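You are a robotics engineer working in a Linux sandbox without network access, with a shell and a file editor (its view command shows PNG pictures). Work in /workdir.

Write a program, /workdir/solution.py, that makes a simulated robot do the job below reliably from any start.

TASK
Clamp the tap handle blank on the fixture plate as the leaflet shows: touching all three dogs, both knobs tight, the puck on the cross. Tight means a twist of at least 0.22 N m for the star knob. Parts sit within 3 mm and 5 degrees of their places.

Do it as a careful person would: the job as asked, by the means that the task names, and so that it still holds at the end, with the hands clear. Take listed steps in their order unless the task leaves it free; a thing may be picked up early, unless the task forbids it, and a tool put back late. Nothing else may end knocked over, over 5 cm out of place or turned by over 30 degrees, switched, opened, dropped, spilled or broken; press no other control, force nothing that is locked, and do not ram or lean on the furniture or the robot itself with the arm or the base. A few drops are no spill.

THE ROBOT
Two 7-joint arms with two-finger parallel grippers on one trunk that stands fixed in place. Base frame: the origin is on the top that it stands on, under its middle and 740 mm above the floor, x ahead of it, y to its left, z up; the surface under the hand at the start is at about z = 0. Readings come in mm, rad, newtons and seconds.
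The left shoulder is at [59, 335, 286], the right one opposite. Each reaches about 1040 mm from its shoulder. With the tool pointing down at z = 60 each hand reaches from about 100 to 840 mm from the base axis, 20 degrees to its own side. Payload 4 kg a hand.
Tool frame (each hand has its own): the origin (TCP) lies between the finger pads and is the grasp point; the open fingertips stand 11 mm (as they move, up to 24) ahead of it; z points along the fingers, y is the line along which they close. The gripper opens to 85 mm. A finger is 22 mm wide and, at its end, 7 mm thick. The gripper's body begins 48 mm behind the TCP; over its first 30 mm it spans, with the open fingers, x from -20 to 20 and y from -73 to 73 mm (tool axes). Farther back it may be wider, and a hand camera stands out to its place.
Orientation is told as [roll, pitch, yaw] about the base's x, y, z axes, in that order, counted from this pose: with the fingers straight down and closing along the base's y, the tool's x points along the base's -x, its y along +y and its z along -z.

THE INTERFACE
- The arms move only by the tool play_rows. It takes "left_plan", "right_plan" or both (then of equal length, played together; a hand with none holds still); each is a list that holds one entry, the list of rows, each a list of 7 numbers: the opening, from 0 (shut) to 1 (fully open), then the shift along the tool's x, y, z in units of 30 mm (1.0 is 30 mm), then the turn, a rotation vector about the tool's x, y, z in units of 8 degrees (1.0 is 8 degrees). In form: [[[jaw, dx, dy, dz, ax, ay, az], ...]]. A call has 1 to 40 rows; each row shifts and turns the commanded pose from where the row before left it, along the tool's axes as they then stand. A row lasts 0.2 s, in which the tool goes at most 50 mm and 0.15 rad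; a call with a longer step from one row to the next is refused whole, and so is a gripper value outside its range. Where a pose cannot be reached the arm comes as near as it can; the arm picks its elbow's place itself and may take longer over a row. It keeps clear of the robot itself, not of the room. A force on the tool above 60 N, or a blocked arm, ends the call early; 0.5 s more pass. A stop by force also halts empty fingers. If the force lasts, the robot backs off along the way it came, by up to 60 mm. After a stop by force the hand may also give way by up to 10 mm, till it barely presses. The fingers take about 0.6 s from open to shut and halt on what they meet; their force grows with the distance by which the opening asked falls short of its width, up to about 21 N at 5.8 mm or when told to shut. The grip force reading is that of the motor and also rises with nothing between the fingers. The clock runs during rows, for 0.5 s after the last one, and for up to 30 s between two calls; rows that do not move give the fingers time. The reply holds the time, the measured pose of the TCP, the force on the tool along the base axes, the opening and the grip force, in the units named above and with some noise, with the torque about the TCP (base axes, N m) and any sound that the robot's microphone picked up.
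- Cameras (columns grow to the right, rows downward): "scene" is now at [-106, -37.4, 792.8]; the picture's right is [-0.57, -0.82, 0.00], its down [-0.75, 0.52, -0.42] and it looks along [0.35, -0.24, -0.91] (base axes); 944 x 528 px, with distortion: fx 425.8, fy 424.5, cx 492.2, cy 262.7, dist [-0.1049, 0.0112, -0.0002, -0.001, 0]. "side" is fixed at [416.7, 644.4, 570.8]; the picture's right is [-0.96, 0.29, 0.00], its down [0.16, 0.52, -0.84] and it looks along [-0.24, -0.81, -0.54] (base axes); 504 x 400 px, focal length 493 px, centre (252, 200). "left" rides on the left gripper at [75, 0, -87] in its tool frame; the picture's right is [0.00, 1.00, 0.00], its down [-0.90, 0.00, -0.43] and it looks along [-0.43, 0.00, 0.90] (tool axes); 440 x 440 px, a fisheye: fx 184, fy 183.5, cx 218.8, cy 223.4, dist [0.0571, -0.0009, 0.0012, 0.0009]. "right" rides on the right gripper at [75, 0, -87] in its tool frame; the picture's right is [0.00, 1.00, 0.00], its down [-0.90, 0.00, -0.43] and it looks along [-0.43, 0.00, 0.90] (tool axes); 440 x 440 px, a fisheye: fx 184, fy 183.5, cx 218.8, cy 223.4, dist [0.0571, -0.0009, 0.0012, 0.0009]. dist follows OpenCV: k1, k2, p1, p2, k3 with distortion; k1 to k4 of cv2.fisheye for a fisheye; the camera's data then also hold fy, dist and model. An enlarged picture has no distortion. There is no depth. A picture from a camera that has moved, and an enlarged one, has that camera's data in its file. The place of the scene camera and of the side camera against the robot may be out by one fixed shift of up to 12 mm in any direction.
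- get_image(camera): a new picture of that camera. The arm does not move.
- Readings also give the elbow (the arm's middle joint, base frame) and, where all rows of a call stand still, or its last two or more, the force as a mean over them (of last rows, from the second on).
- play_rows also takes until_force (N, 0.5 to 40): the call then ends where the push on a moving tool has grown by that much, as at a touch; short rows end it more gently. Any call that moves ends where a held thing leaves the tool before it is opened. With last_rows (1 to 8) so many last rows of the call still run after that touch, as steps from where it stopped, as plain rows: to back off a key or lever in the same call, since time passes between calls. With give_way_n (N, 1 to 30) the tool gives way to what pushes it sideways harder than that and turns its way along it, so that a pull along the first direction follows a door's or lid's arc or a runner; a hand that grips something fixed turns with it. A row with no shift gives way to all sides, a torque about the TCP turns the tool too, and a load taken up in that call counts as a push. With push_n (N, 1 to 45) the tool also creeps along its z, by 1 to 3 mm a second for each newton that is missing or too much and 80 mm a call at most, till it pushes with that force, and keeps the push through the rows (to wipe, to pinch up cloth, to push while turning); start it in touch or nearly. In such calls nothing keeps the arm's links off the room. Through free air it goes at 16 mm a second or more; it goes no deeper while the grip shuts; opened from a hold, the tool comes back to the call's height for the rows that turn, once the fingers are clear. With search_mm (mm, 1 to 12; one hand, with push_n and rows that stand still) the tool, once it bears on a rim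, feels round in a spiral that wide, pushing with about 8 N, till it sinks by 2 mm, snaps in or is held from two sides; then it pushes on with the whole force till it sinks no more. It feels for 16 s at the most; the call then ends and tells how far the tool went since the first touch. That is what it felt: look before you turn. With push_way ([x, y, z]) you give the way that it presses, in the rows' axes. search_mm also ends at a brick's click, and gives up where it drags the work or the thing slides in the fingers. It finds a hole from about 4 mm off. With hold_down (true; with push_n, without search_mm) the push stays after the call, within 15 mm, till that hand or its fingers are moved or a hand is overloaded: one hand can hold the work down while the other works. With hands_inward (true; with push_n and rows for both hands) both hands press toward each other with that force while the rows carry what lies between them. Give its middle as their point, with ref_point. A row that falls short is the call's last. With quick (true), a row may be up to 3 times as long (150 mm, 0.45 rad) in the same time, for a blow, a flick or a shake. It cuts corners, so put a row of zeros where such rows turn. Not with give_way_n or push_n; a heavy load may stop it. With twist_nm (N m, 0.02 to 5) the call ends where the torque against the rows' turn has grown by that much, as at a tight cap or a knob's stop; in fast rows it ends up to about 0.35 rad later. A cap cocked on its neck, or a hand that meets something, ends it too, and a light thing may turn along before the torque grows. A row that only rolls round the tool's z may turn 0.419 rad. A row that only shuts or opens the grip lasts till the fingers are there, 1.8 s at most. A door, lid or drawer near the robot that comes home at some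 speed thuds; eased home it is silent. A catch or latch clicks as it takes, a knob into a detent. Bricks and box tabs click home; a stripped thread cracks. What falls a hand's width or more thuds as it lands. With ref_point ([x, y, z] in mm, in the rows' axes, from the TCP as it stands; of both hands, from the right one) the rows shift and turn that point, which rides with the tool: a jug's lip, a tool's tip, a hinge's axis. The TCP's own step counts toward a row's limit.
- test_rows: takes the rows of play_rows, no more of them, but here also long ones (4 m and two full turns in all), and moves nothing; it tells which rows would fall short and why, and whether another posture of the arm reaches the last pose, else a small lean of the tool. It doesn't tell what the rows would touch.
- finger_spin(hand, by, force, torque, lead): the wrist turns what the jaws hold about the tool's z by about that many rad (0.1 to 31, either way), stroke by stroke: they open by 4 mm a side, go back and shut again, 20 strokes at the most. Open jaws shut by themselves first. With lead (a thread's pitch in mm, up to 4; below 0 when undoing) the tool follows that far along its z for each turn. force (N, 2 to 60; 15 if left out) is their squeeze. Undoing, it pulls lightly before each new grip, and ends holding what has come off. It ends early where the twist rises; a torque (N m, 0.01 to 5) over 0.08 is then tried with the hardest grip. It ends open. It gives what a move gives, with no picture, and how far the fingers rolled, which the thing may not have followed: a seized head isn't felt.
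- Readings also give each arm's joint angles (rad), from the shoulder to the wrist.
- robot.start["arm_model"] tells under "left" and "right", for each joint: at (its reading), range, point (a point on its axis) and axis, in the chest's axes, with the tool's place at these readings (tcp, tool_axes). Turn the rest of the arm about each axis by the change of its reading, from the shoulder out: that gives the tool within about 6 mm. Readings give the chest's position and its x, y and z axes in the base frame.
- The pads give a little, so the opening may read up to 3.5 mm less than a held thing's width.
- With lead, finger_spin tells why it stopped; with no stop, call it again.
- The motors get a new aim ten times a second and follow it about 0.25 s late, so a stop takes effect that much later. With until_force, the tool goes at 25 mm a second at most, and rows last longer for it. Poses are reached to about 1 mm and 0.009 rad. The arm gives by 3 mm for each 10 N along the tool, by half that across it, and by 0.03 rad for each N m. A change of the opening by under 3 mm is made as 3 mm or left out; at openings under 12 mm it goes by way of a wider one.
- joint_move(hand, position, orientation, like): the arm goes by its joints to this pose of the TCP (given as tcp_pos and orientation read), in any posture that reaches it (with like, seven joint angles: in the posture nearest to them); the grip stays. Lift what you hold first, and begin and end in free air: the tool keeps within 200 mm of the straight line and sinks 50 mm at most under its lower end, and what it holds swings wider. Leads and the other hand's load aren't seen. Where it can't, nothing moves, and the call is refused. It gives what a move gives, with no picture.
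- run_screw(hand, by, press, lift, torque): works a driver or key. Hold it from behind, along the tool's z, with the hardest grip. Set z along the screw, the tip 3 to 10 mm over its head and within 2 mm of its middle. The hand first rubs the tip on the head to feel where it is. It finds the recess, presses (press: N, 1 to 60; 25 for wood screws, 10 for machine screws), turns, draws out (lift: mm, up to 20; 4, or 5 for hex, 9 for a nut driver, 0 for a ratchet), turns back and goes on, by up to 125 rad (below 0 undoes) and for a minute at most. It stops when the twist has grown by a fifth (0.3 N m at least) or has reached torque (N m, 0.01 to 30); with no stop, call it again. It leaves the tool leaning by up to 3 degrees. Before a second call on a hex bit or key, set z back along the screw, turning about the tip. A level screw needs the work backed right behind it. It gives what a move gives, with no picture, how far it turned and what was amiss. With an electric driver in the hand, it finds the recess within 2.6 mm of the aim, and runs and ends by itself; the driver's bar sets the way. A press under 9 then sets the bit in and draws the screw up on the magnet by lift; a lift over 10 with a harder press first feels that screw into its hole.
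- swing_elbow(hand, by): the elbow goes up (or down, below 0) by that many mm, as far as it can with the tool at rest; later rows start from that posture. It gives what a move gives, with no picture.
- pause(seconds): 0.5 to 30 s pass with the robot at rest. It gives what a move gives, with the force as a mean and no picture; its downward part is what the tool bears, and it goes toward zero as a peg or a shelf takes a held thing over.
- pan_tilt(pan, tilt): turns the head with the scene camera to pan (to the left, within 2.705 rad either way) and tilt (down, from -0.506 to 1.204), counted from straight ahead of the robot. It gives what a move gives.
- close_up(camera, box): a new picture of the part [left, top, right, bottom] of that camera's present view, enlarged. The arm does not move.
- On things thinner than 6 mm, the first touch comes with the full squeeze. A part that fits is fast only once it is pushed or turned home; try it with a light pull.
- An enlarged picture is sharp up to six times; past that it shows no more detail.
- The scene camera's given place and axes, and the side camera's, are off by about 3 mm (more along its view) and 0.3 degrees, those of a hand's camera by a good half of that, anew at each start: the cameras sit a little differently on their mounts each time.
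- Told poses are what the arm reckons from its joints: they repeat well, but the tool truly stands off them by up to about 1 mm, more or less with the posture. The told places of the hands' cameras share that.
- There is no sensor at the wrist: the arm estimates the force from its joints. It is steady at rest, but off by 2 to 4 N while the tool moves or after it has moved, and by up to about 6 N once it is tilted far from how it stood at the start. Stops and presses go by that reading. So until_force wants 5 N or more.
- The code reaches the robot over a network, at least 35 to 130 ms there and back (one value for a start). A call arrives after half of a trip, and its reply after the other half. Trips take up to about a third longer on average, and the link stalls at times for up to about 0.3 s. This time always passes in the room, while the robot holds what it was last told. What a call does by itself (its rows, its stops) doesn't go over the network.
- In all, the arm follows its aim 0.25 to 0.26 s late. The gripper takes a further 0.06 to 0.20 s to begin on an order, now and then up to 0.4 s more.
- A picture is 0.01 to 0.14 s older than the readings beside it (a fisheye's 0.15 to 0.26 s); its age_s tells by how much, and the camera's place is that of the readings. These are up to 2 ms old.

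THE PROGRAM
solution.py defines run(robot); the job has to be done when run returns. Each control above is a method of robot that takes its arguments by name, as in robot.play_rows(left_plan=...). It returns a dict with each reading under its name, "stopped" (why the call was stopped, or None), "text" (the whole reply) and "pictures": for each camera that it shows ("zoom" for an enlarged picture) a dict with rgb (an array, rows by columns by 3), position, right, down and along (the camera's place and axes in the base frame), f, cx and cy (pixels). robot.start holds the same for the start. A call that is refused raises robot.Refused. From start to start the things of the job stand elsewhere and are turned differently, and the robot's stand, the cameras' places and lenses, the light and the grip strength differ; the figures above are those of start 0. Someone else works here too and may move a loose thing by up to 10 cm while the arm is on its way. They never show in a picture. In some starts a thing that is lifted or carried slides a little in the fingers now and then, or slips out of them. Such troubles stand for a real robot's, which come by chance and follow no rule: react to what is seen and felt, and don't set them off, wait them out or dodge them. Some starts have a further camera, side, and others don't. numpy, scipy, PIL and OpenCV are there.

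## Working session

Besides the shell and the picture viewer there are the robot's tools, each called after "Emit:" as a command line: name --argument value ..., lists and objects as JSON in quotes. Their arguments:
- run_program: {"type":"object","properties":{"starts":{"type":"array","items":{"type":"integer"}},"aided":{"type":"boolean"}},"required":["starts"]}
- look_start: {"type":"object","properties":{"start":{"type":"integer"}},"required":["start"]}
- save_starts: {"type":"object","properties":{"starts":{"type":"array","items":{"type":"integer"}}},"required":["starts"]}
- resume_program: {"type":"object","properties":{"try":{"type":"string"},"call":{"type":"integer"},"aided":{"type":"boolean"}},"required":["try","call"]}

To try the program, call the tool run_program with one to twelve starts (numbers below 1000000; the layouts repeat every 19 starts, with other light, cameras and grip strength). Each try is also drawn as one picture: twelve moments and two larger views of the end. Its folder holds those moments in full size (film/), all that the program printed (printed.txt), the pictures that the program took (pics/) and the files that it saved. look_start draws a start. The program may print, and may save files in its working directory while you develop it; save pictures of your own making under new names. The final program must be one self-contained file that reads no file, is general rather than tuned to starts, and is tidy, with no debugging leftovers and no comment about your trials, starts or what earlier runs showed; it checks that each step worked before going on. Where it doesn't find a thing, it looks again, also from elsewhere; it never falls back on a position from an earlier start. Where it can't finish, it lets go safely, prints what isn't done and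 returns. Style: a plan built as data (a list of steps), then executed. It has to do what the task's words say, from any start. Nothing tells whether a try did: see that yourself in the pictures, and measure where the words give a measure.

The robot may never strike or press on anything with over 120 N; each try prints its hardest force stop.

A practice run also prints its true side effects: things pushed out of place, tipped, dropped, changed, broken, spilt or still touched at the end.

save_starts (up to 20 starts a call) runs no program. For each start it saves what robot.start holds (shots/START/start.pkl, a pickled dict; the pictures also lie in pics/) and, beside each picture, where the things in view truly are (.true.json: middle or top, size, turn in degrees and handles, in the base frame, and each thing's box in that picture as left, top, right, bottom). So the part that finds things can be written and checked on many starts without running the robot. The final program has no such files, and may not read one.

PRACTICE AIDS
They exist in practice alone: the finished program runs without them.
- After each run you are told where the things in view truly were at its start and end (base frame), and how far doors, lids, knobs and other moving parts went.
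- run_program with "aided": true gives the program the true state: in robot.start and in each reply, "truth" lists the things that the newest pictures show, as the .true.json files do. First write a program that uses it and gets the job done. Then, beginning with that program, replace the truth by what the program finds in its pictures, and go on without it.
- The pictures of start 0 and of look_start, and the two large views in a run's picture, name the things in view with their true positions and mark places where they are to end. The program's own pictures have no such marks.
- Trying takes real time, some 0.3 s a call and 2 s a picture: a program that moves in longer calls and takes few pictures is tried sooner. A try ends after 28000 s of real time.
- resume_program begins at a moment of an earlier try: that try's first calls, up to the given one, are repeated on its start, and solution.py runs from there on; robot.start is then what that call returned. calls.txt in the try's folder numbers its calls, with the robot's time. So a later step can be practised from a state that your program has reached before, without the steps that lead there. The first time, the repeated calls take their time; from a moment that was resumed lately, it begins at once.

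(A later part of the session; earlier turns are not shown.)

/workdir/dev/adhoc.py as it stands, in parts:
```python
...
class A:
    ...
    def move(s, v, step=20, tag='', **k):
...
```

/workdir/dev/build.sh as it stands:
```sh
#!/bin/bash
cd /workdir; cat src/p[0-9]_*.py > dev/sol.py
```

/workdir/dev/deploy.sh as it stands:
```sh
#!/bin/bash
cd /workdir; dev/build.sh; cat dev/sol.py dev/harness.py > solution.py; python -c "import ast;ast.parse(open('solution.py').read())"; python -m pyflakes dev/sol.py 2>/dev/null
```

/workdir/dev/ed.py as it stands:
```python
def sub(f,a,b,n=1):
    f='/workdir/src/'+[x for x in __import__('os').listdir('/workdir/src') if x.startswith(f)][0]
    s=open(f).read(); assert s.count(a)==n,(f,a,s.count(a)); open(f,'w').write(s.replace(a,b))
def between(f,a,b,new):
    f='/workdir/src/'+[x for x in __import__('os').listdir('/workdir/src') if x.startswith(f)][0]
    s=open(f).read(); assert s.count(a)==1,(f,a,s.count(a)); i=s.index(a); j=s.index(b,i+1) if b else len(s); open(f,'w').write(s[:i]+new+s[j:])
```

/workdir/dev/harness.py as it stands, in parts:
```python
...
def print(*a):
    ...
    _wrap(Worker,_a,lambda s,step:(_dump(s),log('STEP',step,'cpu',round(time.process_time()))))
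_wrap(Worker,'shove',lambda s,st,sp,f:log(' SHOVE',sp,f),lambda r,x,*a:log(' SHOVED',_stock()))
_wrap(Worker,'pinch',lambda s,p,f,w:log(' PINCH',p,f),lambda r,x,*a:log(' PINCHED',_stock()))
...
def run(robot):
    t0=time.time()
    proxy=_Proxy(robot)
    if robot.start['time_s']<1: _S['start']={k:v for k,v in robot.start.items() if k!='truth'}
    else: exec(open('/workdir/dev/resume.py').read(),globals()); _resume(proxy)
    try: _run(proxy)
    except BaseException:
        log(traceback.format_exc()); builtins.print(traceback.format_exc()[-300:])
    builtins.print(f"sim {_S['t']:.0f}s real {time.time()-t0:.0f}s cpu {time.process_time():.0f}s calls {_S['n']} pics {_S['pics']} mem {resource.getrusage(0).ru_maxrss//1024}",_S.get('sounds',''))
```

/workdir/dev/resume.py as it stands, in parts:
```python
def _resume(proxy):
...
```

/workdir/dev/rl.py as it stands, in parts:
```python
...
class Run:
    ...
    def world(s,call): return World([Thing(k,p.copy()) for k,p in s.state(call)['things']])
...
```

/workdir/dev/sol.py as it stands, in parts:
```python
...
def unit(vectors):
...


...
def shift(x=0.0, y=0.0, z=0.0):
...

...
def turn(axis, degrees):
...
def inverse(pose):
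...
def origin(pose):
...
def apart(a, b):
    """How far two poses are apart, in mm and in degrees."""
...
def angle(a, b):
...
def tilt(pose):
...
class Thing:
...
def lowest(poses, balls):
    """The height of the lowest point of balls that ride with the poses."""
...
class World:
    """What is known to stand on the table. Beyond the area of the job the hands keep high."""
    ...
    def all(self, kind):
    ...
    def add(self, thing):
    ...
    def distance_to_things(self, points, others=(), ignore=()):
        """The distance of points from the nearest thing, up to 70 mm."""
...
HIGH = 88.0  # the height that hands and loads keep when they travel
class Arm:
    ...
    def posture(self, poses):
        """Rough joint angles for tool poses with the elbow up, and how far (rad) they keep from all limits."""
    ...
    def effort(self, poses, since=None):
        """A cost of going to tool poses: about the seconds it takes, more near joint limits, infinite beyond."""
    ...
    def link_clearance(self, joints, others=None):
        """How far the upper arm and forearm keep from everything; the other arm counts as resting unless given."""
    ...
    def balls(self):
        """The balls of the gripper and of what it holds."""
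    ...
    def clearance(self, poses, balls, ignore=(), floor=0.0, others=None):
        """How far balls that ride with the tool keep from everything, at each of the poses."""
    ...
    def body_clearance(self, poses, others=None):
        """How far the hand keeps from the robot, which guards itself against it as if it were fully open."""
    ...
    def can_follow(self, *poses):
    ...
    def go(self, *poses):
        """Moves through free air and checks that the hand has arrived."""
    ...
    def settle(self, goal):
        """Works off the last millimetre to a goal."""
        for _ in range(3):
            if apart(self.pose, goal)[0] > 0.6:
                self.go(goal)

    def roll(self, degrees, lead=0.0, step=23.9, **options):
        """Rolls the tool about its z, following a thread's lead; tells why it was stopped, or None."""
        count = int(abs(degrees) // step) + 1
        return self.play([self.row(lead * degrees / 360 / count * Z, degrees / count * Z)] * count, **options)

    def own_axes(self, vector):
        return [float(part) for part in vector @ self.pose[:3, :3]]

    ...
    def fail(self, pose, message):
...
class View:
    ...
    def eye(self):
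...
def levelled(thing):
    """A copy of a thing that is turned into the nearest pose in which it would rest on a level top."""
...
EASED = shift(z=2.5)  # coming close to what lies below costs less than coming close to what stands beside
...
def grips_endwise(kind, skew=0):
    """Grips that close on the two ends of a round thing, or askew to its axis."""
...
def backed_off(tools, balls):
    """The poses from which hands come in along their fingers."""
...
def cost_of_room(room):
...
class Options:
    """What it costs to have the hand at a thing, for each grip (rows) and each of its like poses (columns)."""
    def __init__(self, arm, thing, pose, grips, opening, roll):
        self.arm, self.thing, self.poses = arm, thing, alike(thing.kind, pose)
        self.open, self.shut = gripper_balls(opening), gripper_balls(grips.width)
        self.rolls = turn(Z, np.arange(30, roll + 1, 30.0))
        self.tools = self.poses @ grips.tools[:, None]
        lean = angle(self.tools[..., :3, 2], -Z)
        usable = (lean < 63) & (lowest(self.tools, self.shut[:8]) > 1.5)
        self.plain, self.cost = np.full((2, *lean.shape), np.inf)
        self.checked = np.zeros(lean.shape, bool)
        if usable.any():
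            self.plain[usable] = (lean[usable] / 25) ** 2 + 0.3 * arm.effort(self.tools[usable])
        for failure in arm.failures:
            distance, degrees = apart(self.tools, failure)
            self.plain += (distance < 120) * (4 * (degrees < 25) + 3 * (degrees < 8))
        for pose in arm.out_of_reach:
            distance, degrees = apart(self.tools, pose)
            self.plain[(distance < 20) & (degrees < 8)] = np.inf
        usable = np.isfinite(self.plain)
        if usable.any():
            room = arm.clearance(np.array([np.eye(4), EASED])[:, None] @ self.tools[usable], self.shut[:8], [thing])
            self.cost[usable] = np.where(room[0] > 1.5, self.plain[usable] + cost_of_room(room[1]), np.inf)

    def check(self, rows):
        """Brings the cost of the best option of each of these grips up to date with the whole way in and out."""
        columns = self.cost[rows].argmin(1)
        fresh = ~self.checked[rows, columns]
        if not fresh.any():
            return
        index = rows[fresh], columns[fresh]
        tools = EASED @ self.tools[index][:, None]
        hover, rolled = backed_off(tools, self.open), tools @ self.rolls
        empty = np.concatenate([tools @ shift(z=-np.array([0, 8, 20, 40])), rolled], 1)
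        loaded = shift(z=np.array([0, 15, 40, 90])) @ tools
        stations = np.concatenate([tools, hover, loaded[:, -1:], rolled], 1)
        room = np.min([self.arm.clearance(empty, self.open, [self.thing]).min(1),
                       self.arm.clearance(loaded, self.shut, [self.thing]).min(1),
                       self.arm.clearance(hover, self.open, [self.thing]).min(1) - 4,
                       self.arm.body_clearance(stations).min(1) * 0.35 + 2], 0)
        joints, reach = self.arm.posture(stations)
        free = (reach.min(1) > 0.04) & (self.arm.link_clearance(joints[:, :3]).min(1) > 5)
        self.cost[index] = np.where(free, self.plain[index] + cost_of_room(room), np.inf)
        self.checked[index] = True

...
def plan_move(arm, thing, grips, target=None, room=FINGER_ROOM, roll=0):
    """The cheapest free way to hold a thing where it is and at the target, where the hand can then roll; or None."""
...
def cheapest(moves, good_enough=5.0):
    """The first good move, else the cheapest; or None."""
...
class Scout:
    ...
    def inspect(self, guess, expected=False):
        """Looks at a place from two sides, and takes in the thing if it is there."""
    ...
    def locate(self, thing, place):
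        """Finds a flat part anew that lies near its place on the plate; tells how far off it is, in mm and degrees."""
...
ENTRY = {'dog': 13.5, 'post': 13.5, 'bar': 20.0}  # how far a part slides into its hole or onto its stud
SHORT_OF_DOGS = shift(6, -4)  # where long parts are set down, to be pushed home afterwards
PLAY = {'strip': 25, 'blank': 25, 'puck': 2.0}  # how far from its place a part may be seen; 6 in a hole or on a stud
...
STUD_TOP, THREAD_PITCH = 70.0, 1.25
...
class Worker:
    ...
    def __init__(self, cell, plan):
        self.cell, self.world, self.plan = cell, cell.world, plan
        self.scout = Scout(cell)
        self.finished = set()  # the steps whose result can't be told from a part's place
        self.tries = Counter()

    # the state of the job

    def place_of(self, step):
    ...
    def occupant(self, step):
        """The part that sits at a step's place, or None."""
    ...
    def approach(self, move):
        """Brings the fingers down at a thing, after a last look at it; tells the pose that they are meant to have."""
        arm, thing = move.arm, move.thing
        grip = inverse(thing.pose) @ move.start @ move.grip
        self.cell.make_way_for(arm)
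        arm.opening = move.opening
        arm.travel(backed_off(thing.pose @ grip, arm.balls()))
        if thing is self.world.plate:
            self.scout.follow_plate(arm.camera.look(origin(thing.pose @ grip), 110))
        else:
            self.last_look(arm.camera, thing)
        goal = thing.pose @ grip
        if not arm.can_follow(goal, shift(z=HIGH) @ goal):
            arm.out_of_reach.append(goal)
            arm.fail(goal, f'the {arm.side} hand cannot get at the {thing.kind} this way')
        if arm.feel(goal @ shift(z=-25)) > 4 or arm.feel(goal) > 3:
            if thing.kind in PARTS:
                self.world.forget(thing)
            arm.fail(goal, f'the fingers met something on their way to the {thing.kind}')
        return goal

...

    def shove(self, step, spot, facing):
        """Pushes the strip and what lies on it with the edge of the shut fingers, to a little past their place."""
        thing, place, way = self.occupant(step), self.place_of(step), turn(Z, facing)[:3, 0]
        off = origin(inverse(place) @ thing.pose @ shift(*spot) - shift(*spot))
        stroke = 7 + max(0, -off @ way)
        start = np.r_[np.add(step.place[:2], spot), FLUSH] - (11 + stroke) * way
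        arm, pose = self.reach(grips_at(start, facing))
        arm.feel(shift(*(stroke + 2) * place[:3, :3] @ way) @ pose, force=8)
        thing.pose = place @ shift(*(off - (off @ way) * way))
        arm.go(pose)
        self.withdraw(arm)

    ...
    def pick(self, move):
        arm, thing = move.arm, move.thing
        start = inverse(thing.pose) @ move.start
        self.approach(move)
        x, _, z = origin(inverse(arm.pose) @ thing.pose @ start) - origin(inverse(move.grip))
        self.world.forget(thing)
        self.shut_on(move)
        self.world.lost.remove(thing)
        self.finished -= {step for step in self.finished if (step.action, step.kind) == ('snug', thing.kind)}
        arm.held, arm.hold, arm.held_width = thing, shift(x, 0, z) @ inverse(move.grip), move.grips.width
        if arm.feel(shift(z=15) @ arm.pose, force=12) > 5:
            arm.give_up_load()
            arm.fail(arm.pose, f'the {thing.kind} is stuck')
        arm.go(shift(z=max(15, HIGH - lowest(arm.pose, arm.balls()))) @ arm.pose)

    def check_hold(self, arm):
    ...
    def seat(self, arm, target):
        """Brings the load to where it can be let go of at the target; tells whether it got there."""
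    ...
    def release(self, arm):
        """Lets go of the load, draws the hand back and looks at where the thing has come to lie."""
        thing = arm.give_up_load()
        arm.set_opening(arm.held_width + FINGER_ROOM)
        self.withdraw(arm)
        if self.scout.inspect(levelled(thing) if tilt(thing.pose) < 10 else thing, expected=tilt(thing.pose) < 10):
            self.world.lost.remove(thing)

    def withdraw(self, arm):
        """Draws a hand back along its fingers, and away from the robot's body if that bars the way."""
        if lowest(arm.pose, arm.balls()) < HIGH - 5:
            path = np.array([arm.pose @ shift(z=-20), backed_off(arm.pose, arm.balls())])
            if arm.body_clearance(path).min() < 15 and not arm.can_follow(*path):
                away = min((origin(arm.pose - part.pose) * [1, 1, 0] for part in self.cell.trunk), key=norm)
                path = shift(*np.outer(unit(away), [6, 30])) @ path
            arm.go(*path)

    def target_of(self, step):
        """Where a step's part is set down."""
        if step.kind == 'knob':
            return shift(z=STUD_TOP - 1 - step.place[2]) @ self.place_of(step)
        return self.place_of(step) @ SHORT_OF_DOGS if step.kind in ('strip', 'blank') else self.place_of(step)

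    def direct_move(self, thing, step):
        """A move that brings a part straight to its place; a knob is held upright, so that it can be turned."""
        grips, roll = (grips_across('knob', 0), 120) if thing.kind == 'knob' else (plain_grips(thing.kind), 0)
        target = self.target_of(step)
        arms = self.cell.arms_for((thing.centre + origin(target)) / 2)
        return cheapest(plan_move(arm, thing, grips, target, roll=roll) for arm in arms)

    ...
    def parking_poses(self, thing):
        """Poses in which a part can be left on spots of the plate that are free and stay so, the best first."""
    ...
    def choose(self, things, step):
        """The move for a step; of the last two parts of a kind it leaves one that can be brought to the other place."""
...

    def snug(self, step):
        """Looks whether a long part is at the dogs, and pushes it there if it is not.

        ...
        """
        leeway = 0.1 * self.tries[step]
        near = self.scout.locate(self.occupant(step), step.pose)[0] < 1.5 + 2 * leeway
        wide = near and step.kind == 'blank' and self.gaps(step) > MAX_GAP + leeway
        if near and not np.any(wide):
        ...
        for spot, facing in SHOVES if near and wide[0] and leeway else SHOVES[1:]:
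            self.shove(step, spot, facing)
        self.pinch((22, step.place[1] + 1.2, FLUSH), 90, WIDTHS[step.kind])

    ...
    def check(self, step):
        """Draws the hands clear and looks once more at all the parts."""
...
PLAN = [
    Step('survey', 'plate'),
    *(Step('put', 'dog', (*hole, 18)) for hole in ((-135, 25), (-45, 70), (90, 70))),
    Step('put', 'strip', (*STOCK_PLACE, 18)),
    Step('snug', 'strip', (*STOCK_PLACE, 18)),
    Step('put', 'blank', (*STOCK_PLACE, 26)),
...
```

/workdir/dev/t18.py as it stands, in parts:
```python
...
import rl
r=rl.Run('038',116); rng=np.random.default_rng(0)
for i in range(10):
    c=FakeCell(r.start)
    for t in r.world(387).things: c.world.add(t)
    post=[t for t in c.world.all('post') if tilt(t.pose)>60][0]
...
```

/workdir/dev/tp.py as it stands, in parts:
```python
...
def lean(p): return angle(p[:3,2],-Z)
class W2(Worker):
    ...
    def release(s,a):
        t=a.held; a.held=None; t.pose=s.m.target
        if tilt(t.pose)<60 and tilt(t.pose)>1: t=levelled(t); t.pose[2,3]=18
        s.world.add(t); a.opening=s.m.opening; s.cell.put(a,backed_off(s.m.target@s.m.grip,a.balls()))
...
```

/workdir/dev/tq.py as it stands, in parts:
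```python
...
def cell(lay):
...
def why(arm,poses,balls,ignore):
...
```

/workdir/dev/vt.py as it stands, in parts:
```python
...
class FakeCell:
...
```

```bash
cd /workdir/dev; export OMP_NUM_THREADS=1 OPENBLAS_NUM_THREADS=1; python - <<'E'
import sys; sys.path.insert(0,'/workdir/dev')
from ed import *
between('p6',"        lean = angle(self.tools[..., :3, 2], -Z)\n        usable = (lean < 63)","    def check(self, rows):",'''        lean = angle(self.tools[..., :3, 2], -Z)
        usable = (lean < 63) & (lowest(self.tools, self.shut[:8]) > 1.5)
        self.plain, self.cost = np.full((2, *lean.shape), np.inf)
        self.checked = np.zeros(lean.shape, bool)
        if usable.any():
            tools = self.tools[usable]
            room = arm.clearance(np.array([np.eye(4), EASED])[:, None] @ tools, self.shut[:8], [thing])
            self.plain[usable] = (lean[usable] / 25) ** 2 + np.where(room[0] > 1.5, self.cost_for_arm(tools), np.inf)
            self.cost[usable] = self.plain[usable] + cost_of_room(room[1])

    def cost_for_arm(self, tools):
        """The cost of tool poses that are awkward, near the robot's body, or like those that have failed."""
        arm = self.arm
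        cost, body = 0.3 * arm.effort(tools), np.full(len(tools), 70.0)
        if World(arm.cell.trunk).distance_to_things(origin(tools), ).min() < 70:
            body = arm.body_clearance(tools)
        for failure in arm.failures:
            distance, degrees = apart(tools, failure)
            cost += (distance < 120) * (4 * (degrees < 25) + 3 * (degrees < 8))
        for pose in arm.out_of_reach:
            distance, degrees = apart(tools, pose)
            cost[(distance < 20) & (degrees < 8) & ((body < arm.body_clearance(pose) + 3) | (body > 20))] = np.inf
        return cost + cost_of_room(0.35 * body + 2)

'''.replace('origin(tools), )','origin(tools))'))
sub('p8',"arm.can_follow(goal, shift(z=HIGH) @ goal)","arm.can_follow(goal, shift(z=15) @ goal)")
sub('p8',"        arm.go(shift(z=max(15, HIGH - lowest(arm.pose, arm.balls()))) @ arm.pose)\n","        self.leave(arm, shift(z=[8, max(15, HIGH - lowest(arm.pose, arm.balls()))]) @ arm.pose)\n")
between('p8',"    def withdraw(self, arm):","    def target_of",'''    def leave(self, arm, path):
        """Moves a hand off by two poses, and away from the robot's body if that bars the way."""
        if arm.body_clearance(path).min() < 15 and not arm.can_follow(*path):
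            away = min((origin(arm.pose - part.pose) * [1, 1, 0] for part in self.cell.trunk), key=norm)
            path = shift(*np.outer(unit(away), [6, 30])) @ path
        arm.go(*path)

    def withdraw(self, arm):
        """Draws a hand back along its fingers."""
        if lowest(arm.pose, arm.balls()) < HIGH - 5:
            self.leave(arm, np.array([arm.pose @ shift(z=-20), backed_off(arm.pose, arm.balls())]))

''')
E
bash build.sh; sed -i "s/rl.Run('038',116)/rl.Run('040',135)/; s/r.world(387)/r.world(272)/" t18.py; python t18.py; grep -h "CANNOT" ../runs/040_start135/log.txt
```

```text
left 19.0 45 40 10 [ 89. 256.  30.] 1.7 0.1 True 3.6
left 18.6 45 40 10 [ 89. 257.  30.] 1.1 0.09 True 3.4
left 13.8 45 38 8 [ 89. 252.  25.] 5.0 0.08 True 4.1
left 13.0 45 38 8 [ 86. 251.  26.] 5.7 0.08 True 4.4
left 13.9 45 38 8 [ 87. 250.  26.] 3.4 0.07 True 4.1
left 19.7 45 40 10 [ 88. 257.  30.] 0.2 0.09 True 3.6
left 11.5 45 35 5 [ 91. 249.  25.] 7.9 0.05 True 3.9
left 15.3 45 40 10 [ 90. 255.  29.] 4.4 0.1 True 3.0
left 11.8 45 35 5 [ 89. 251.  27.] 5.7 0.04 True 4.0
left 18.9 45 40 10 [ 90. 256.  30.] 1.0 0.1 True 3.4
[ 425.9 c276]  CANNOT FOLLOW [ 89.2 258.2  28.2] [-0.2 -0.2]
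[ 492.3 c313]  CANNOT FOLLOW [117.6 288.1  26. ] [2.1 2.1]
[ 548.3 c342]  CANNOT FOLLOW [111.7 290.4  29.6] [4.5 4.5]
[ 561.9 c346]  CANNOT FOLLOW [120.3 287.7  24.1] [6.8 6.8]
```

```bash
cd /workdir/dev; export OMP_NUM_THREADS=1 OPENBLAS_NUM_THREADS=1; cat > t26.py <<'E'
from tp import *
import rl
r=rl.Run('040',135)
c=FakeCell(r.start)
for t in r.world(272).things: c.world.add(t)
post=[t for t in c.world.all('post') if tilt(t.pose)>60][0]
w=W2(c,PLAN[1:-1]); arm=c.arms[0]; G=grips_endwise('post')
o=Options(arm,post,post.pose,G,G.width+9,0)
tot=o.cost+G.costs[:,None]
for k in np.argsort(tot.ravel())[:14]:
    g,i=np.unravel_index(k,tot.shape); T=o.tools[g,i]; E=EASED@T; h=backed_off(E,o.open)
    st=np.array([E,h,shift(z=90)@E])
    print(round(tot[g,i],1),round(G.costs[g],1),origin(T).round(1),round(lean(T)),'tip',lowest(T,o.shut[:8]).round(1),why(arm,E@shift(z=-np.array([0,8,20,40])),o.open,[post]),why(arm,shift(z=np.array([0,15,40,90]))@E,o.shut,[post]),arm.clearance(h,o.open,[post]).round(1),arm.body_clearance(st).round(1),arm.posture(st)[1].round(2),arm.link_clearance(arm.posture(st)[0]).round())
m=plan_move(arm,post,G); T=m.start@m.grip; print('take only',m.cost,origin(T),lean(T))
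for pose in list(w.parking_poses(post))[:8]:
    m=plan_move(arm,post,G,pose)
    if m: T=m.start@m.grip; print(origin(pose).round(),pose[:3,2].round(1),round(m.cost,1),origin(T).round(1),round(lean(T)),round(lean(m.target@m.grip)),arm.body_clearance(T).round(1))
E
python t26.py
```

```text
9.8 3.7 [ 88.8 251.6  25.8] 40 tip 2.4 {'limits': 6.2} {'limits': 4.9, 'column': 7.5} -0.7 [ 6.3 -0.7  6.3] [0.1 0.3 0.1] [20. 20. 20.]
9.8 3.7 [ 88.8 252.3  26.4] 38 tip 2.7 {'limits': 6.5} {'limits': 5.2, 'column': 7.3} 8.8 [5.7 8.8 5.7] [0.1 0.3 0.1] [20. 20. 20.]
9.9 3.7 [ 88.8 251.   25.3] 43 tip 2.1 {'limits': 5.8} {'limits': 4.6, 'column': 7.8} -10.1 [  6.9 -10.1   6.9] [0.1 0.4 0.2] [20. 20. 20.]
10.0 3.7 [ 88.7 250.3  24.7] 45 tip 1.8 {'limits': 5.5} {'limits': 4.3} -17.1 [  7.5 -17.1   7.5] [0.2 0.5 0.2] [20. 20. 20.]
10.1 3.9 [ 88.7 250.5  25.2] 53 tip 3.4 {'limits': -1.3, 'mast': -2.3} {'limits': -1.3, 'column': 7.1} -19.3 [  7.6 -19.3   7.6] [0.3 0.6 0.3] [20. 20. 20.]
10.1 3.9 [ 88.8 251.1  25.8] 50 tip 3.6 {'limits': 5.0, 'mast': 1.6, 'column': 7.9} {'limits': 5.0, 'column': 6.7} -18.3 [  6.8 -18.3   6.8] [0.2 0.6 0.2] [20. 20. 20.]
10.2 3.3 [ 88.8 252.1  24. ] 53 tip 2.2 {'limits': -2.5, 'mast': -0.7, 'column': 6.7} {'limits': -2.5, 'column': 5.5} -19.3 [  6.  -19.3   6. ] [0.3 0.6 0.3] [20. 20. 20.]
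10.2 3.3 [ 88.8 252.7  24.5] 50 tip 2.3 {'limits': 3.7, 'mast': 3.1, 'column': 6.3} {'limits': 3.7, 'column': 5.2} -18.3 [  5.3 -18.3   5.3] [0.2 0.6 0.2] [20. 20. 20.]
10.2 3.9 [ 88.8 251.8  26.3] 48 tip 3.7 {'limits': 7.4, 'mast': 5.9, 'column': 7.4} {'limits': 6.2, 'column': 6.3} -17.6 [  6.1 -17.6   6.1] [0.2 0.5 0.2] [20. 20. 20.]
10.2 3.7 [ 88.7 249.8  24.1] 48 tip 1.5 {'limits': 5.2, 'mast': 3.9} {'limits': 4.0} -17.8 [  8.1 -17.8   8.1] [0.2 0.5 0.2] [20. 20. 20.]
10.2 3.3 [ 88.9 253.3  25. ] 48 tip 2.4 {'limits': 6.0, 'mast': 7.3, 'column': 5.9} {'limits': 4.9, 'column': 4.8} -17.6 [  4.7 -17.6   4.7] [0.2 0.5 0.2] [20. 20. 20.]
10.3 3.9 [ 88.8 252.5  26.8] 45 tip 3.9 {'limits': 7.6, 'column': 7.0} {'limits': 6.4, 'column': 5.9} -15.3 [  5.4 -15.3   5.4] [0.2 0.4 0.2] [20. 20. 20.]
10.4 3.9 [ 88.9 253.2  27.3] 43 tip 4.1 {'limits': 7.9, 'column': 6.6} {'limits': 6.6, 'column': 5.5} -7.0 [ 4.7 -7.   4.7] [0.1 0.4 0.2] [20. 20. 20.]
10.5 3.3 [ 88.9 253.9  25.4] 45 tip 2.5 {'limits': 6.2, 'column': 5.6} {'limits': 5.0, 'column': 4.5} -15.3 [  4.  -15.3   4. ] [0.2 0.4 0.2] [20. 20. 20.]
take only 10.524901276877623 [ 88.8 252.3  26.4] 37.50000000000001
[ 180. -105.   29.] [ 0. -1.  0.] 11.7 [ 88.8 252.3  26.4] 38 7 5.7
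[180. -60.  29.] [ 0. -1.  0.] 11.7 [ 88.8 252.3  26.4] 38 7 5.7
[ 168. -110.   29.] [ 0.7 -0.7  0. ] 11.8 [ 88.8 252.3  26.4] 38 8 5.7
[168. -65.  29.] [ 0.7 -0.7  0. ] 11.8 [ 88.8 252.3  26.4] 38 7 5.7
[164. -76.  29.] [1. 0. 0.] 19.0 [ 89.  256.2  29.7] 40 10 1.7
[ 168. -133.   29.] [0.7 0.7 0. ] 12.3 [ 88.8 252.3  26.4] 38 8 5.7
[168. -88.  29.] [0.7 0.7 0. ] 13.0 [ 88.8 252.3  26.4] 38 8 5.7
```

```bash
cd /workdir/dev; export OMP_NUM_THREADS=1 OPENBLAS_NUM_THREADS=1; python - <<'E'
import sys; sys.path.insert(0,'/workdir/dev')
from ed import *
between('p8',"        fallback = None\n        for pose in self.parking_poses","    def choose(",'''        best = None
        for pose in self.parking_poses(thing) if takes else ():
            good_enough = takes[0][0] + 5
            onward = self.direct_move(Thing(thing.kind, pose), step) if tilt(pose) < 1 or thing.kind in ENTRY else True
            moves = (plan_move(arm, thing, grips, pose @ slant) for _, arm, grips in takes for slant in slants)
            if (onward or best is None) and (move := cheapest(moves, good_enough)):
                move.cost += 0 if onward else 50
                best = cheapest([best, move], good_enough)
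                if best.cost < good_enough:
                    break
        return best

''')
E
bash build.sh; sed -i 's/if tilt(t.pose)<60 and tilt(t.pose)>1: t=levelled(t); t.pose\[2,3\]=18/if tilt(t.pose)<60 and tilt(t.pose)>1: t.pose=shift(*t.centre[:2],18)/' tp.py; (timeout 550 python tp.py 0 > o0.txt 2>&1 &) ; timeout 200 python t18.py; timeout 350 python tp.py 1 > o1.txt 2>&1; sleep 5; cat o0.txt o1.txt | sed -e 's/SN\[[^]]*\]//g; s/SQ[lr][0-9]*\/[0-9]*//g; s/tight[lr]240//g; s/[a-z]*[LR][0-9]([0-9>]*) //g; s/  */ /g' | cut -c1-300
```

```text
left 12.3 45 38 8 [ 89. 252.  26.] 5.7 0.08 True 3.9
left 12.7 45 38 8 [ 89. 253.  26.] 5.0 0.07 True 3.9
left 13.8 45 38 8 [ 89. 252.  25.] 5.0 0.08 True 4.0
left 13.0 45 38 8 [ 86. 251.  26.] 5.7 0.08 True 3.8
left 13.9 45 38 8 [ 87. 250.  26.] 3.4 0.07 True 3.8
left 11.9 45 35 5 [ 88. 251.  26.] 6.0 0.04 True 3.7
left 11.5 45 35 5 [ 91. 249.  25.] 7.9 0.05 True 3.6
left 10.8 45 35 5 [ 90. 252.  26.] 7.8 0.04 True 3.7
left 11.8 45 35 5 [ 89. 251.  27.] 5.7 0.04 True 4.0
left 11.7 45 35 5 [ 89. 251.  25.] 6.7 0.04 True 4.2
0 postR12(45>45) barR14(0>0) PARK: 3.7
2 PARK:postL12(35>5)E postL16(45>45) 7.7
4 2.8
6 3.0
8 PARK:dogL15(30>60) PARK:postL13(30>60) 8.9
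10 PARK:postR4(10>10)E postL14(45>45) barR14(8>8) PARK: 5.8
12 PARK:postL14(30>60) 10.1
14 PARK:dogR8(13>2)E dogL16(30>60) PARK:postR14(30>60) PARK:postL15(30>60) 8.0
16 tightl120 4.6
18 PARK:dogL12(45>45) PARK:PARK:21.4
1 PARK:postR10(29>21) postL14(45>45) postR16(29>60) 15.0
3 PARK:dogL18(30>60) knobR12(0>0) PARK: 4.0
5 PARK:dogL13(45>45) PARK:postL14(45>45) 8.0
7 postR15(47>45) PARK:postL18(45>45) tightl120 25.4
9 2.8
11 PARK:postL15(45>45) knobR11(0>0) PARK: 6.2
13 2.5
15 PARK:postL19(45>45) tightl120 11.5
17 PARK:postL17(30>60) 6.4
```

```bash
cd /workdir/dev; grep -E "^(18|7) " o0.txt o1.txt | sed -e 's/SN\[[^]]*\]//g'; rm hook.py; bash deploy.sh
```

```text
o0.txt:18 dogR3(0>0) dogR2(0>0) PARK:dogL7(15>15) dogL12(45>45) stripR4(8>8)  blankR2(8>8)  postR3(0>0) postR4(15>15) barR5(16>16) barR3(8>8) knobR1(0>0) knobR2(0>0)  SQr1/0 SQr4/15 tightr240 tightr240 PARK:puckR5(21>15) PARK:puckL7(33>25) puckL1(0>0) 21.4
o1.txt:7 dogL5(15>15) dogL2(0>0) dogL2(0>0) stripR5(8>8)  blankR4(16>16)  postR15(47>45) PARK:postL9(32>0) postL18(45>45) barR4(16>16) barR8(24>24) knobR2(0>0) knobL3(0>0)  SQr3/0 SQl3/15 tightl240 tightl120 puckL6(15>15) 25.4
```

Emit:
resume_program --try "040_start135" --call 271 --aided true

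```text
start 135: the program ran to its end; ended at 976 s after 333 calls; force stops 0; side effects: none; picture: runs/043_start135/film.png
truly, at the start (base frame, mm): fixture plate middle [220.0, -100.0, 35.0], turned -90.0 degrees; brass stop dog middle [284.0, 282.0, 30.0], turned 72.0 degrees; brass stop dog middle [279.0, 244.0, 30.0], turned 173.0 degrees; brass stop dog middle [269.0, 104.0, 30.0], turned -154.0 degrees; fiberboard spoil strip middle [315.0, -543.0, 26.0], turned -2.0 degrees; walnut tap handle blank middle [317.0, -456.0, 34.0], turned -2.0 degrees; touch-off puck middle [322.0, 105.0, 20.0], turned -11.0 degrees; heel post middle [90.0, 264.0, 11.0], turned -93.0 degrees; clamp bar middle [260.0, -376.0, 28.0], turned -92.0 degrees; heel post middle [271.0, 146.0, 35.0], turned -169.0 degrees; clamp bar middle [380.0, -379.0, 28.0], turned -92.0 degrees; star knob middle [364.0, 263.0, 24.0], turned -146.0 degrees; star knob middle [218.0, 136.0, 24.0], turned 83.0 degrees; fixture leaflet middle [497.0, -71.0, 133.0], turned -86.0 degrees; green t-shirt middle [498.0, 678.0, 48.0], its own corners (two of the hem, then the upper outer ends) [[592.0, 686.0, 7.0], [487.0, 659.0, 6.0], [578.0, 807.0, 16.0], [567.0, 618.0, 5.0]], the middle of its top edge [387.0, 710.0, 9.0], 12% lying open; shirt tub middle [490.0, 700.0, 43.0], turned -90.0 degrees
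truly, at the end (base frame, mm): fixture plate middle [222.0, -99.0, 35.0], turned -90.0 degrees; brass stop dog middle [292.0, -54.0, 22.0], turned -24.0 degrees; brass stop dog middle [247.0, 36.0, 22.0], turned 74.0 degrees; brass stop dog middle [292.0, -189.0, 22.0], turned 103.0 degrees; fiberboard spoil strip middle [256.0, -97.0, 22.0], turned 90.0 degrees; walnut tap handle blank middle [256.0, -97.0, 38.0], turned 90.0 degrees; touch-off puck middle [258.0, -97.0, 58.0], turned -10.0 degrees; heel post middle [157.0, -189.0, 27.0], turned 158.0 degrees; clamp bar middle [196.0, -189.0, 56.0], turned -90.0 degrees; heel post middle [157.0, -9.0, 27.0], turned -164.0 degrees; clamp bar middle [197.0, -9.0, 56.0], turned -90.0 degrees; star knob middle [202.0, -189.0, 73.0], turned 111.0 degrees; star knob middle [202.0, -9.0, 73.0], turned 153.0 degrees; blue towel middle [122.0, -697.0, 24.0], its own corners [[118.0, -642.0, 1.0], [-6.0, -675.0, 15.0], [117.0, -745.0, 48.0], [249.0, -610.0, 1.0]], 22% lying open; folded green t-shirt middle [93.0, 716.0, 29.0], turned -89.0 degrees; folded green t-shirt middle [110.0, 721.0, 9.0], turned -91.0 degrees
975s The blank is clamped.
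sim 975s real 877s cpu 14s calls 333 pics 62 mem 202
```

```bash
cd /workdir/dev; export OMP_NUM_THREADS=1 OPENBLAS_NUM_THREADS=1; python - <<'E'
import sys; sys.path.insert(0,'/workdir/dev')
from ed import *
between('p8',"            good_enough = takes[0][0] + 5\n","        return best\n",'''            good_enough = takes[0][0] + 5
            final = tilt(pose) < 1 or thing.kind in ENTRY  # the part stays so, and is taken on from there
            stuck = final and self.direct_move(Thing(thing.kind, pose), step) is None
            moves = (plan_move(arm, thing, grips, pose @ slant) for _, arm, grips in takes for slant in slants)
            if not (stuck and best) and (move := cheapest(moves, good_enough)):
                move.cost += 50 * stuck
                best = cheapest([best, move], good_enough)
                if best.cost < good_enough or not final:
                    break
''')
E
bash build.sh; (timeout 550 python tp.py 0 > o0.txt 2>&1 &) ; timeout 350 python tp.py 1 > o1.txt 2>&1; sleep 15; cat o0.txt o1.txt | sed -e 's/SN\[[^]]*\]//g; s/SQ[lr][0-9]*\/[0-9]*//g; s/tight[lr]240//g; s/ [a-z]*[LR][0-9]([0-9>]*)//g; s/  */ /g' | cut -c1-300;  grep -E "HOLD|PICK|PARK|TEST|CANNOT|PRINT|GAPS|found puck|LOCATE" ../runs/043_start135/log.txt | cut -c1-190 | head -40
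```

```text
0 postR12(45>45) barR14(0>0) PARK:barR8(16>16) 3.5
2 PARK:postL12(35>5)E postL16(45>45) 6.6
4 2.8
6 3.1
8 PARK:dogR3(1>15) dogL15(30>60) PARK:postR4(5>15) postL13(30>60) 10.0
10 PARK:postR4(10>10)E postL14(45>45) barR14(8>8) PARK:barR8(16>16) 6.3
12 PARK:postR4(0>0) postL14(30>60) 10.1
14 PARK:dogR8(13>2)E dogL16(30>60) PARK:postL4(0>0) postR14(30>60) PARK:postR3(0>15) postL15(30>60) 8.5
16 tightl120 4.3
18 PARK:dogL7(15>15) dogL12(45>45) PARK:puckL11(31>38) 13.3
1 PARK:postR10(29>21) postL14(45>45) postR16(29>60) 13.7
3 PARK:dogR5(0>15) dogL18(30>60) knobR12(0>0) PARK:knobL8(26>30) 3.9
5 PARK:dogR4(3>15) dogL13(45>45) PARK:postL6(18>0) postL14(45>45) 8.0
7 postR15(47>45) PARK:postL9(32>0) postL18(45>45) tightl120 27.7
9 3.0
11 PARK:postL6(8>0) postL15(45>45) knobR11(0>0) PARK:knobR6(26>30) 7.7
13 3.0
15 PARK:postL7(15>15) postL19(45>45) tightl120 13.3
17 PARK:postR4(0>15) postL17(30>60) 6.2
[   0.0 c0]  PARK ['post [ 89.4 264.   11. ] T90.0 h86.7']
[   0.0 c0]  PICK left post [ 89.4 264.   11. ] T90.0 h86.7 cost 11.8 width 45.4 lean 38 8 to [ 168.4 -132.6   29. ]
[ 446.7 c13]  HOLD post shift [0. 0. 0.] turn [0. 0. 0.] | old err [ 0.5 -0.9 -0.5] trueT90 yaw135.0 | new err [ 0.5 -0.9 -0.5] trueT90 yaw135.0 sup 0.73 0.74 pic 2
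[ 458.7 c24]  PICK right post [ 163.9 -115.7   28.6] T90.0 h-44.5 cost 17.3 width 22 lean 47 45 to [ 157.2 -190.2   18. ]
[ 496.2 c37]  HOLD post shift [0. 0. 0.] turn [0. 0. 0.] | old err [0.2 0.6 1.6] trueT1 yaw158.0 | new err [0.2 0.6 1.6] trueT1 yaw158.0 sup 0.45 0.66 pic 7
[ 511.8 c49]  PICK right bar [ 380.4 -379.3   28.2] T0.0 h-1.4 cost 2.7 width 24.0 lean 8 8 to [201.4 -10.1  50. ]
[ 527.5 c59]  HOLD bar shift [0. 0. 0.] turn [0. 0. 0.] | old err [1.1 1.1 0.2] trueT0 yaw-90.0 | new err [1.1 1.1 0.2] trueT0 yaw-90.0 sup 0.69 0.71 pic 12
[ 538.6 c70]  PICK right bar [ 260.3 -375.8   27.7] T0.0 h-1.6 cost 5.8 width 24.0 lean 16 16 to [ 202.4 -188.8   50. ]
[ 552.1 c80]  HOLD bar shift [0. 0. 0.] turn [0. 0. 0.] | old err [ 0.7  0.6 -0.1] trueT0 yaw-90.0 | new err [ 0.7  0.6 -0.1] trueT0 yaw-90.0 sup 0.76 0.76 pic 17
[ 563.1 c91]  PICK right knob [217.8 136.3  24.9] T0.0 h22.6 cost 0.7 width 37.5 lean 0 0 to [202.4  -9.1  69. ]
[ 576.5 c101]  HOLD knob shift [0. 0. 0.] turn [0. 0. 0.] | old err [0.1 0.  2.8] trueT0 yaw150.0 | new err [0.1 0.  2.8] trueT0 yaw150.0 sup 0.63 0.65 pic 22
[ 592.2 c114]  PICK left knob [364.1 263.5  24.1] T0.0 h94.2 cost 2.9 width 37.5 lean 0 0 to [ 201.4 -189.    69. ]
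[ 617.2 c126]  HOLD knob shift [0. 0. 0.] turn [0. 0. 0.] | old err [ 0.  -0.2  0.9] trueT0 yaw91.0 | new err [ 0.  -0.2  0.9] trueT0 yaw91.0 sup 0.6 0.59 pic 27
[ 635.6 c142]  LOCATE blank off [ 0.2 -0.3] 0.2 err [ 0.3 -0.1 -0. ] trueT0 yaw90.0 [0.77, 0.77, 0.58] pic 31
[ 642.1 c148]  GAPS blank [0.22, 0.05, 0.36] pic 34 dog tilts ['0', '0', '0']
[ 644.1 c150]  LOCATE bar off [0.1 0.2] 0.1 err [ 1.   0.8 -0. ] trueT0 yaw-90.0 [0.61, 0.61, 0.65] pic 35
[ 646.2 c152]  LOCATE bar off [-0.6  0.8] 0.2 err [ 0.5  0.4 -0. ] trueT0 yaw-90.0 [0.68, 0.68, 0.64] pic 36
[ 923.4 c281]  GAPS blank [0.18, 0.51, 0.49] pic 45 dog tilts ['0', '0', '0']
[ 923.4 c281]  PICK left puck [323.  105.6  20.6] T0.0 h3.9 cost 2.4 width 30 lean 0 0 to [256.3 -96.8  50. ]
[ 936.5 c291]  HOLD puck shift [0. 0. 0.] turn [0. 0. 0.] | old err [-0.2  0.4  0.4] trueT0 yaw-14.0 | new err [-0.2  0.4  0.4] trueT0 yaw-14.0 sup 0.58 0.59 pic 47
[ 946.8 c302]   found puck [259.8 -97.4  57.9] T0.0 h88.0 err [ 1.8  0.6 -0.1] trueT0 yaw-15.0 [0.63]
[ 946.8 c302]  PICK left puck [259.8 -97.4  57.9] T0.0 h88.0 cost 1.0 width 30 lean 0 0 to [257.6 -96.4  50. ]
[ 957.9 c312]  HOLD puck shift [0. 0. 0.] turn [0. 0. 0.] | old err [-0.2  0.9 -0.4] trueT1 yaw-11.0 | new err [-0.2  0.9 -0.4] trueT1 yaw-11.0 sup 0.58 0.57 pic 52
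[ 968.5 c323]   found puck [259.  -96.6  58.8] T0.0 h106.8 err [1.  0.4 0.8] trueT0 yaw-10.0 [0.61]
[ 974.7 c333] PRINT The blank is clamped.
```

```bash
cd /workdir/dev; python - <<'E'
import sys; sys.path.insert(0,'/workdir/dev')
from ed import *
sub('p8',"""        self.tries = Counter()
""","""        self.tries = Counter()
        self.allowance = np.zeros(3)  # no hole guides the puck, so its aim makes up for an earlier miss
""")
sub('p8',"""        if self.scout.inspect(levelled(thing) if tilt(thing.pose) < 10 else thing, expected=tilt(thing.pose) < 10):
            self.world.lost.remove(thing)
""","""        upright = tilt(thing.pose) < 10
        seen = self.scout.inspect(levelled(thing) if upright else thing, expected=upright)
        if seen:
            self.world.lost.remove(thing)
        return seen
""")
between('p8',"        if step.kind == 'knob':\n            return shift(z=STUD_TOP","    def direct_move",'''        offsets = {'strip': SHORT_OF_DOGS, 'blank': SHORT_OF_DOGS, 'puck': self.allowance,
                   'knob': (0, 0, STUD_TOP - 1 - step.place[2])}
        return self.place_of(step) @ shift(*offsets.get(step.kind, ()))

''')
sub('p8',"SHORT_OF_DOGS = shift(6, -4)  #","SHORT_OF_DOGS = (6, -4, 0)  #")
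between('p8',"        for _ in range(3):\n            if self.seat(arm, move.target):","    def snug(",'''        for _ in range(3):
            if self.seat(arm, move.target):
                break
            arm.go(shift(z=max(5, HIGH - lowest(arm.pose, arm.balls()))) @ arm.pose)
        else:
            arm.fail(arm.pose, f'the {step.kind} does not go into its place')
        seen = self.release(arm)
        if seen and step.kind == 'puck' and apart(seen.pose, self.place_of(step))[0] < 5:
            self.allowance -= origin(inverse(self.place_of(step)) @ seen.pose) * [0.7, 0.7, 0]

''')
sub('p8',"def shove(self, step, spot, facing):","def shove(self, thing, step, spot, facing):")
sub('p8',"thing, place, way = self.occupant(step), self.place_of(step), turn(Z, facing)[:3, 0]","place, way = self.place_of(step), turn(Z, facing)[:3, 0]")
sub('p8',"""        leeway = 0.1 * self.tries[step]
        near = self.scout.locate(self.occupant(step), step.pose)[0]""","""        thing, leeway = self.occupant(step), 0.1 * self.tries[step]
        near = self.scout.locate(thing, step.pose)[0]""")
sub('p8',"self.shove(step, spot, facing)","self.shove(thing, step, spot, facing)")
E
sed -i "s/_wrap(Worker,'shove',lambda s,st,sp,f:/_wrap(Worker,'shove',lambda s,t,st,sp,f:/" harness.py
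bash build.sh; awk 'length>120{print FILENAME":"FNR": "$0}' ../src/p*.py | sed 's/..\/src\///'; python - <<'E'
import ast,re,collections
s=open('/workdir/dev/sol.py').read(); t=ast.parse(s)
names=set()
for n in ast.walk(t):
    if isinstance(n,(ast.FunctionDef,ast.ClassDef)): names.add(n.name)
    if isinstance(n,ast.Name) and isinstance(n.ctx,ast.Store): names.add(n.id)
    if isinstance(n,ast.Attribute) and isinstance(n.ctx,ast.Store): names.add(n.attr)
    if isinstance(n,ast.arg): names.add(n.arg)
print([n for n in names if len(re.findall(r'\b'+n+r'\b',s))<2])
for f in ast.walk(t):
    if isinstance(f,ast.FunctionDef):
        st={n.id for n in ast.walk(f) if isinstance(n,ast.Name) and isinstance(n.ctx,ast.Store)}|{a.arg for a in f.args.args}
        ld={n.id for n in ast.walk(f) if isinstance(n,ast.Name) and isinstance(n.ctx,ast.Load)}
        u=st-ld-{'_','self'}
        if u: print(f.name,u)
E
```

```text
p2_shapes.py:121:         return (circle(2 * (solid.half_x - solid.bevel), solid.x, solid.y, solid.high - solid.bevel / 2, solid.lobe_depth),
p3_arm.py:156:             if (growth or wanted.min() > 0) and links.min() > min(0, links[0] - 10) and body.min() > min(4, *body[[0, -1]] - 2) \
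p5_vision.py:28:         xx, xy, yy = (cv2.transform(a * b, np.ones((1, 3))) for a, b in ((across, across), (across, down), (down, down)))
p5_vision.py:111:         np.maximum.at(maps, (direction_of(along - places[inside]), *cells[inside].T), self.strength[rows, columns][inside])
p5_vision.py:189:     level = np.stack([*grid(*(corner[i] + cell * np.arange(shape[i]) for i in range(2))), np.full(shape.prod(), height)], -1)
p5_vision.py:205:                 parts.append((view.onto_level(carry(pose, skin) - view.eye, height), [DIRECTIONS] * len(skin), 0.4 / len(skin)))
p5_vision.py:208:                 cells = np.clip(np.rint((places - centre[:2]) / cell).astype(int) + border - slack, 0, 2 * (border - slack))
p5_vision.py:236:     """The thing's edges that the view can show, matched with the picture's; and the share of all edges that they are."""
p5_vision.py:303:         state = np.concatenate([[0, 0, 0]] + [np.r_[origin(camera.correction), rotation_between(np.eye(4), camera.correction)]
p5_vision.py:370:     hidden = World(thing for thing in world.things if thing.kind in ('blank', 'strip', 'bar')).distance_to_things(guess.centre + steps) < 0
p5_vision.py:396:     things = [Thing(kind, pose) for _, pose in search(kind, views, rests, place[:2] - reach, place[:2] + reach, heights, cell, 1)[:7]]
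p6_grips.py:34:     tools, costs, on_pad = rate_grips(width, (solid.low + height / 2) * Z, np.c_[x, 0 * x, z], turn(Y, pitch), aside, depth)
p7_cell.py:38:         slant, azimuth, yaws, lean, rise = grid([0.3, 0.5, 0.7], np.radians(sides), yaws, [0, 15, 30, -15], [0, 40, 110])
p7_cell.py:169:                     if self.world.missing(kind) and not any(other.kind == kind and norm(other.centre - guess.centre) < 8 for other in inspected):
p7_cell.py:216:             if thing.kind in PARTS and solid_distance(SOLIDS['plate'][0], carry(before, thing.centre[None] * [1, 1, 0]) + Z) < 0:
p7_cell.py:252:                 if part is thing or support(fit(copy.copy(part), views, SLIDING, others, off=3), views, others)[0] < 0.2:
p8_work.py:27: PARKING_SPOTS = [(22.5, -42.5), (-22.5, -42.5), (0, -74), (0, -36), (22.5, -76), (-22.5, -76), (135, -42.5), (-135, -42.5)]
p8_work.py:114:         move = cheapest(plan_move(arm, plate, grips, room=0) for arm in self.cell.arms_for(origin(plate.pose @ grips.tools[0])))
p8_work.py:146:             arm.fail(arm.pose, f'the fingers closed to {arm.width:.0f} mm, which is not the width of the {move.thing.kind}')
p8_work.py:275:         others += [Thing(kind, self.target_of(step)) for kind in PARTS if kind != thing.kind for step in self.open_places(kind)]
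p8_work.py:285:         takes = sorted(((move.cost, arm, grips) for arm in self.cell.arms for grips in all_grips(thing.kind, last_resort)
p8_work.py:303:         moves = (self.direct_move(thing, step) for thing in sorted(things, key=lambda thing: round(tilt(thing.pose) / 20)))
['__str__', 'run']
```

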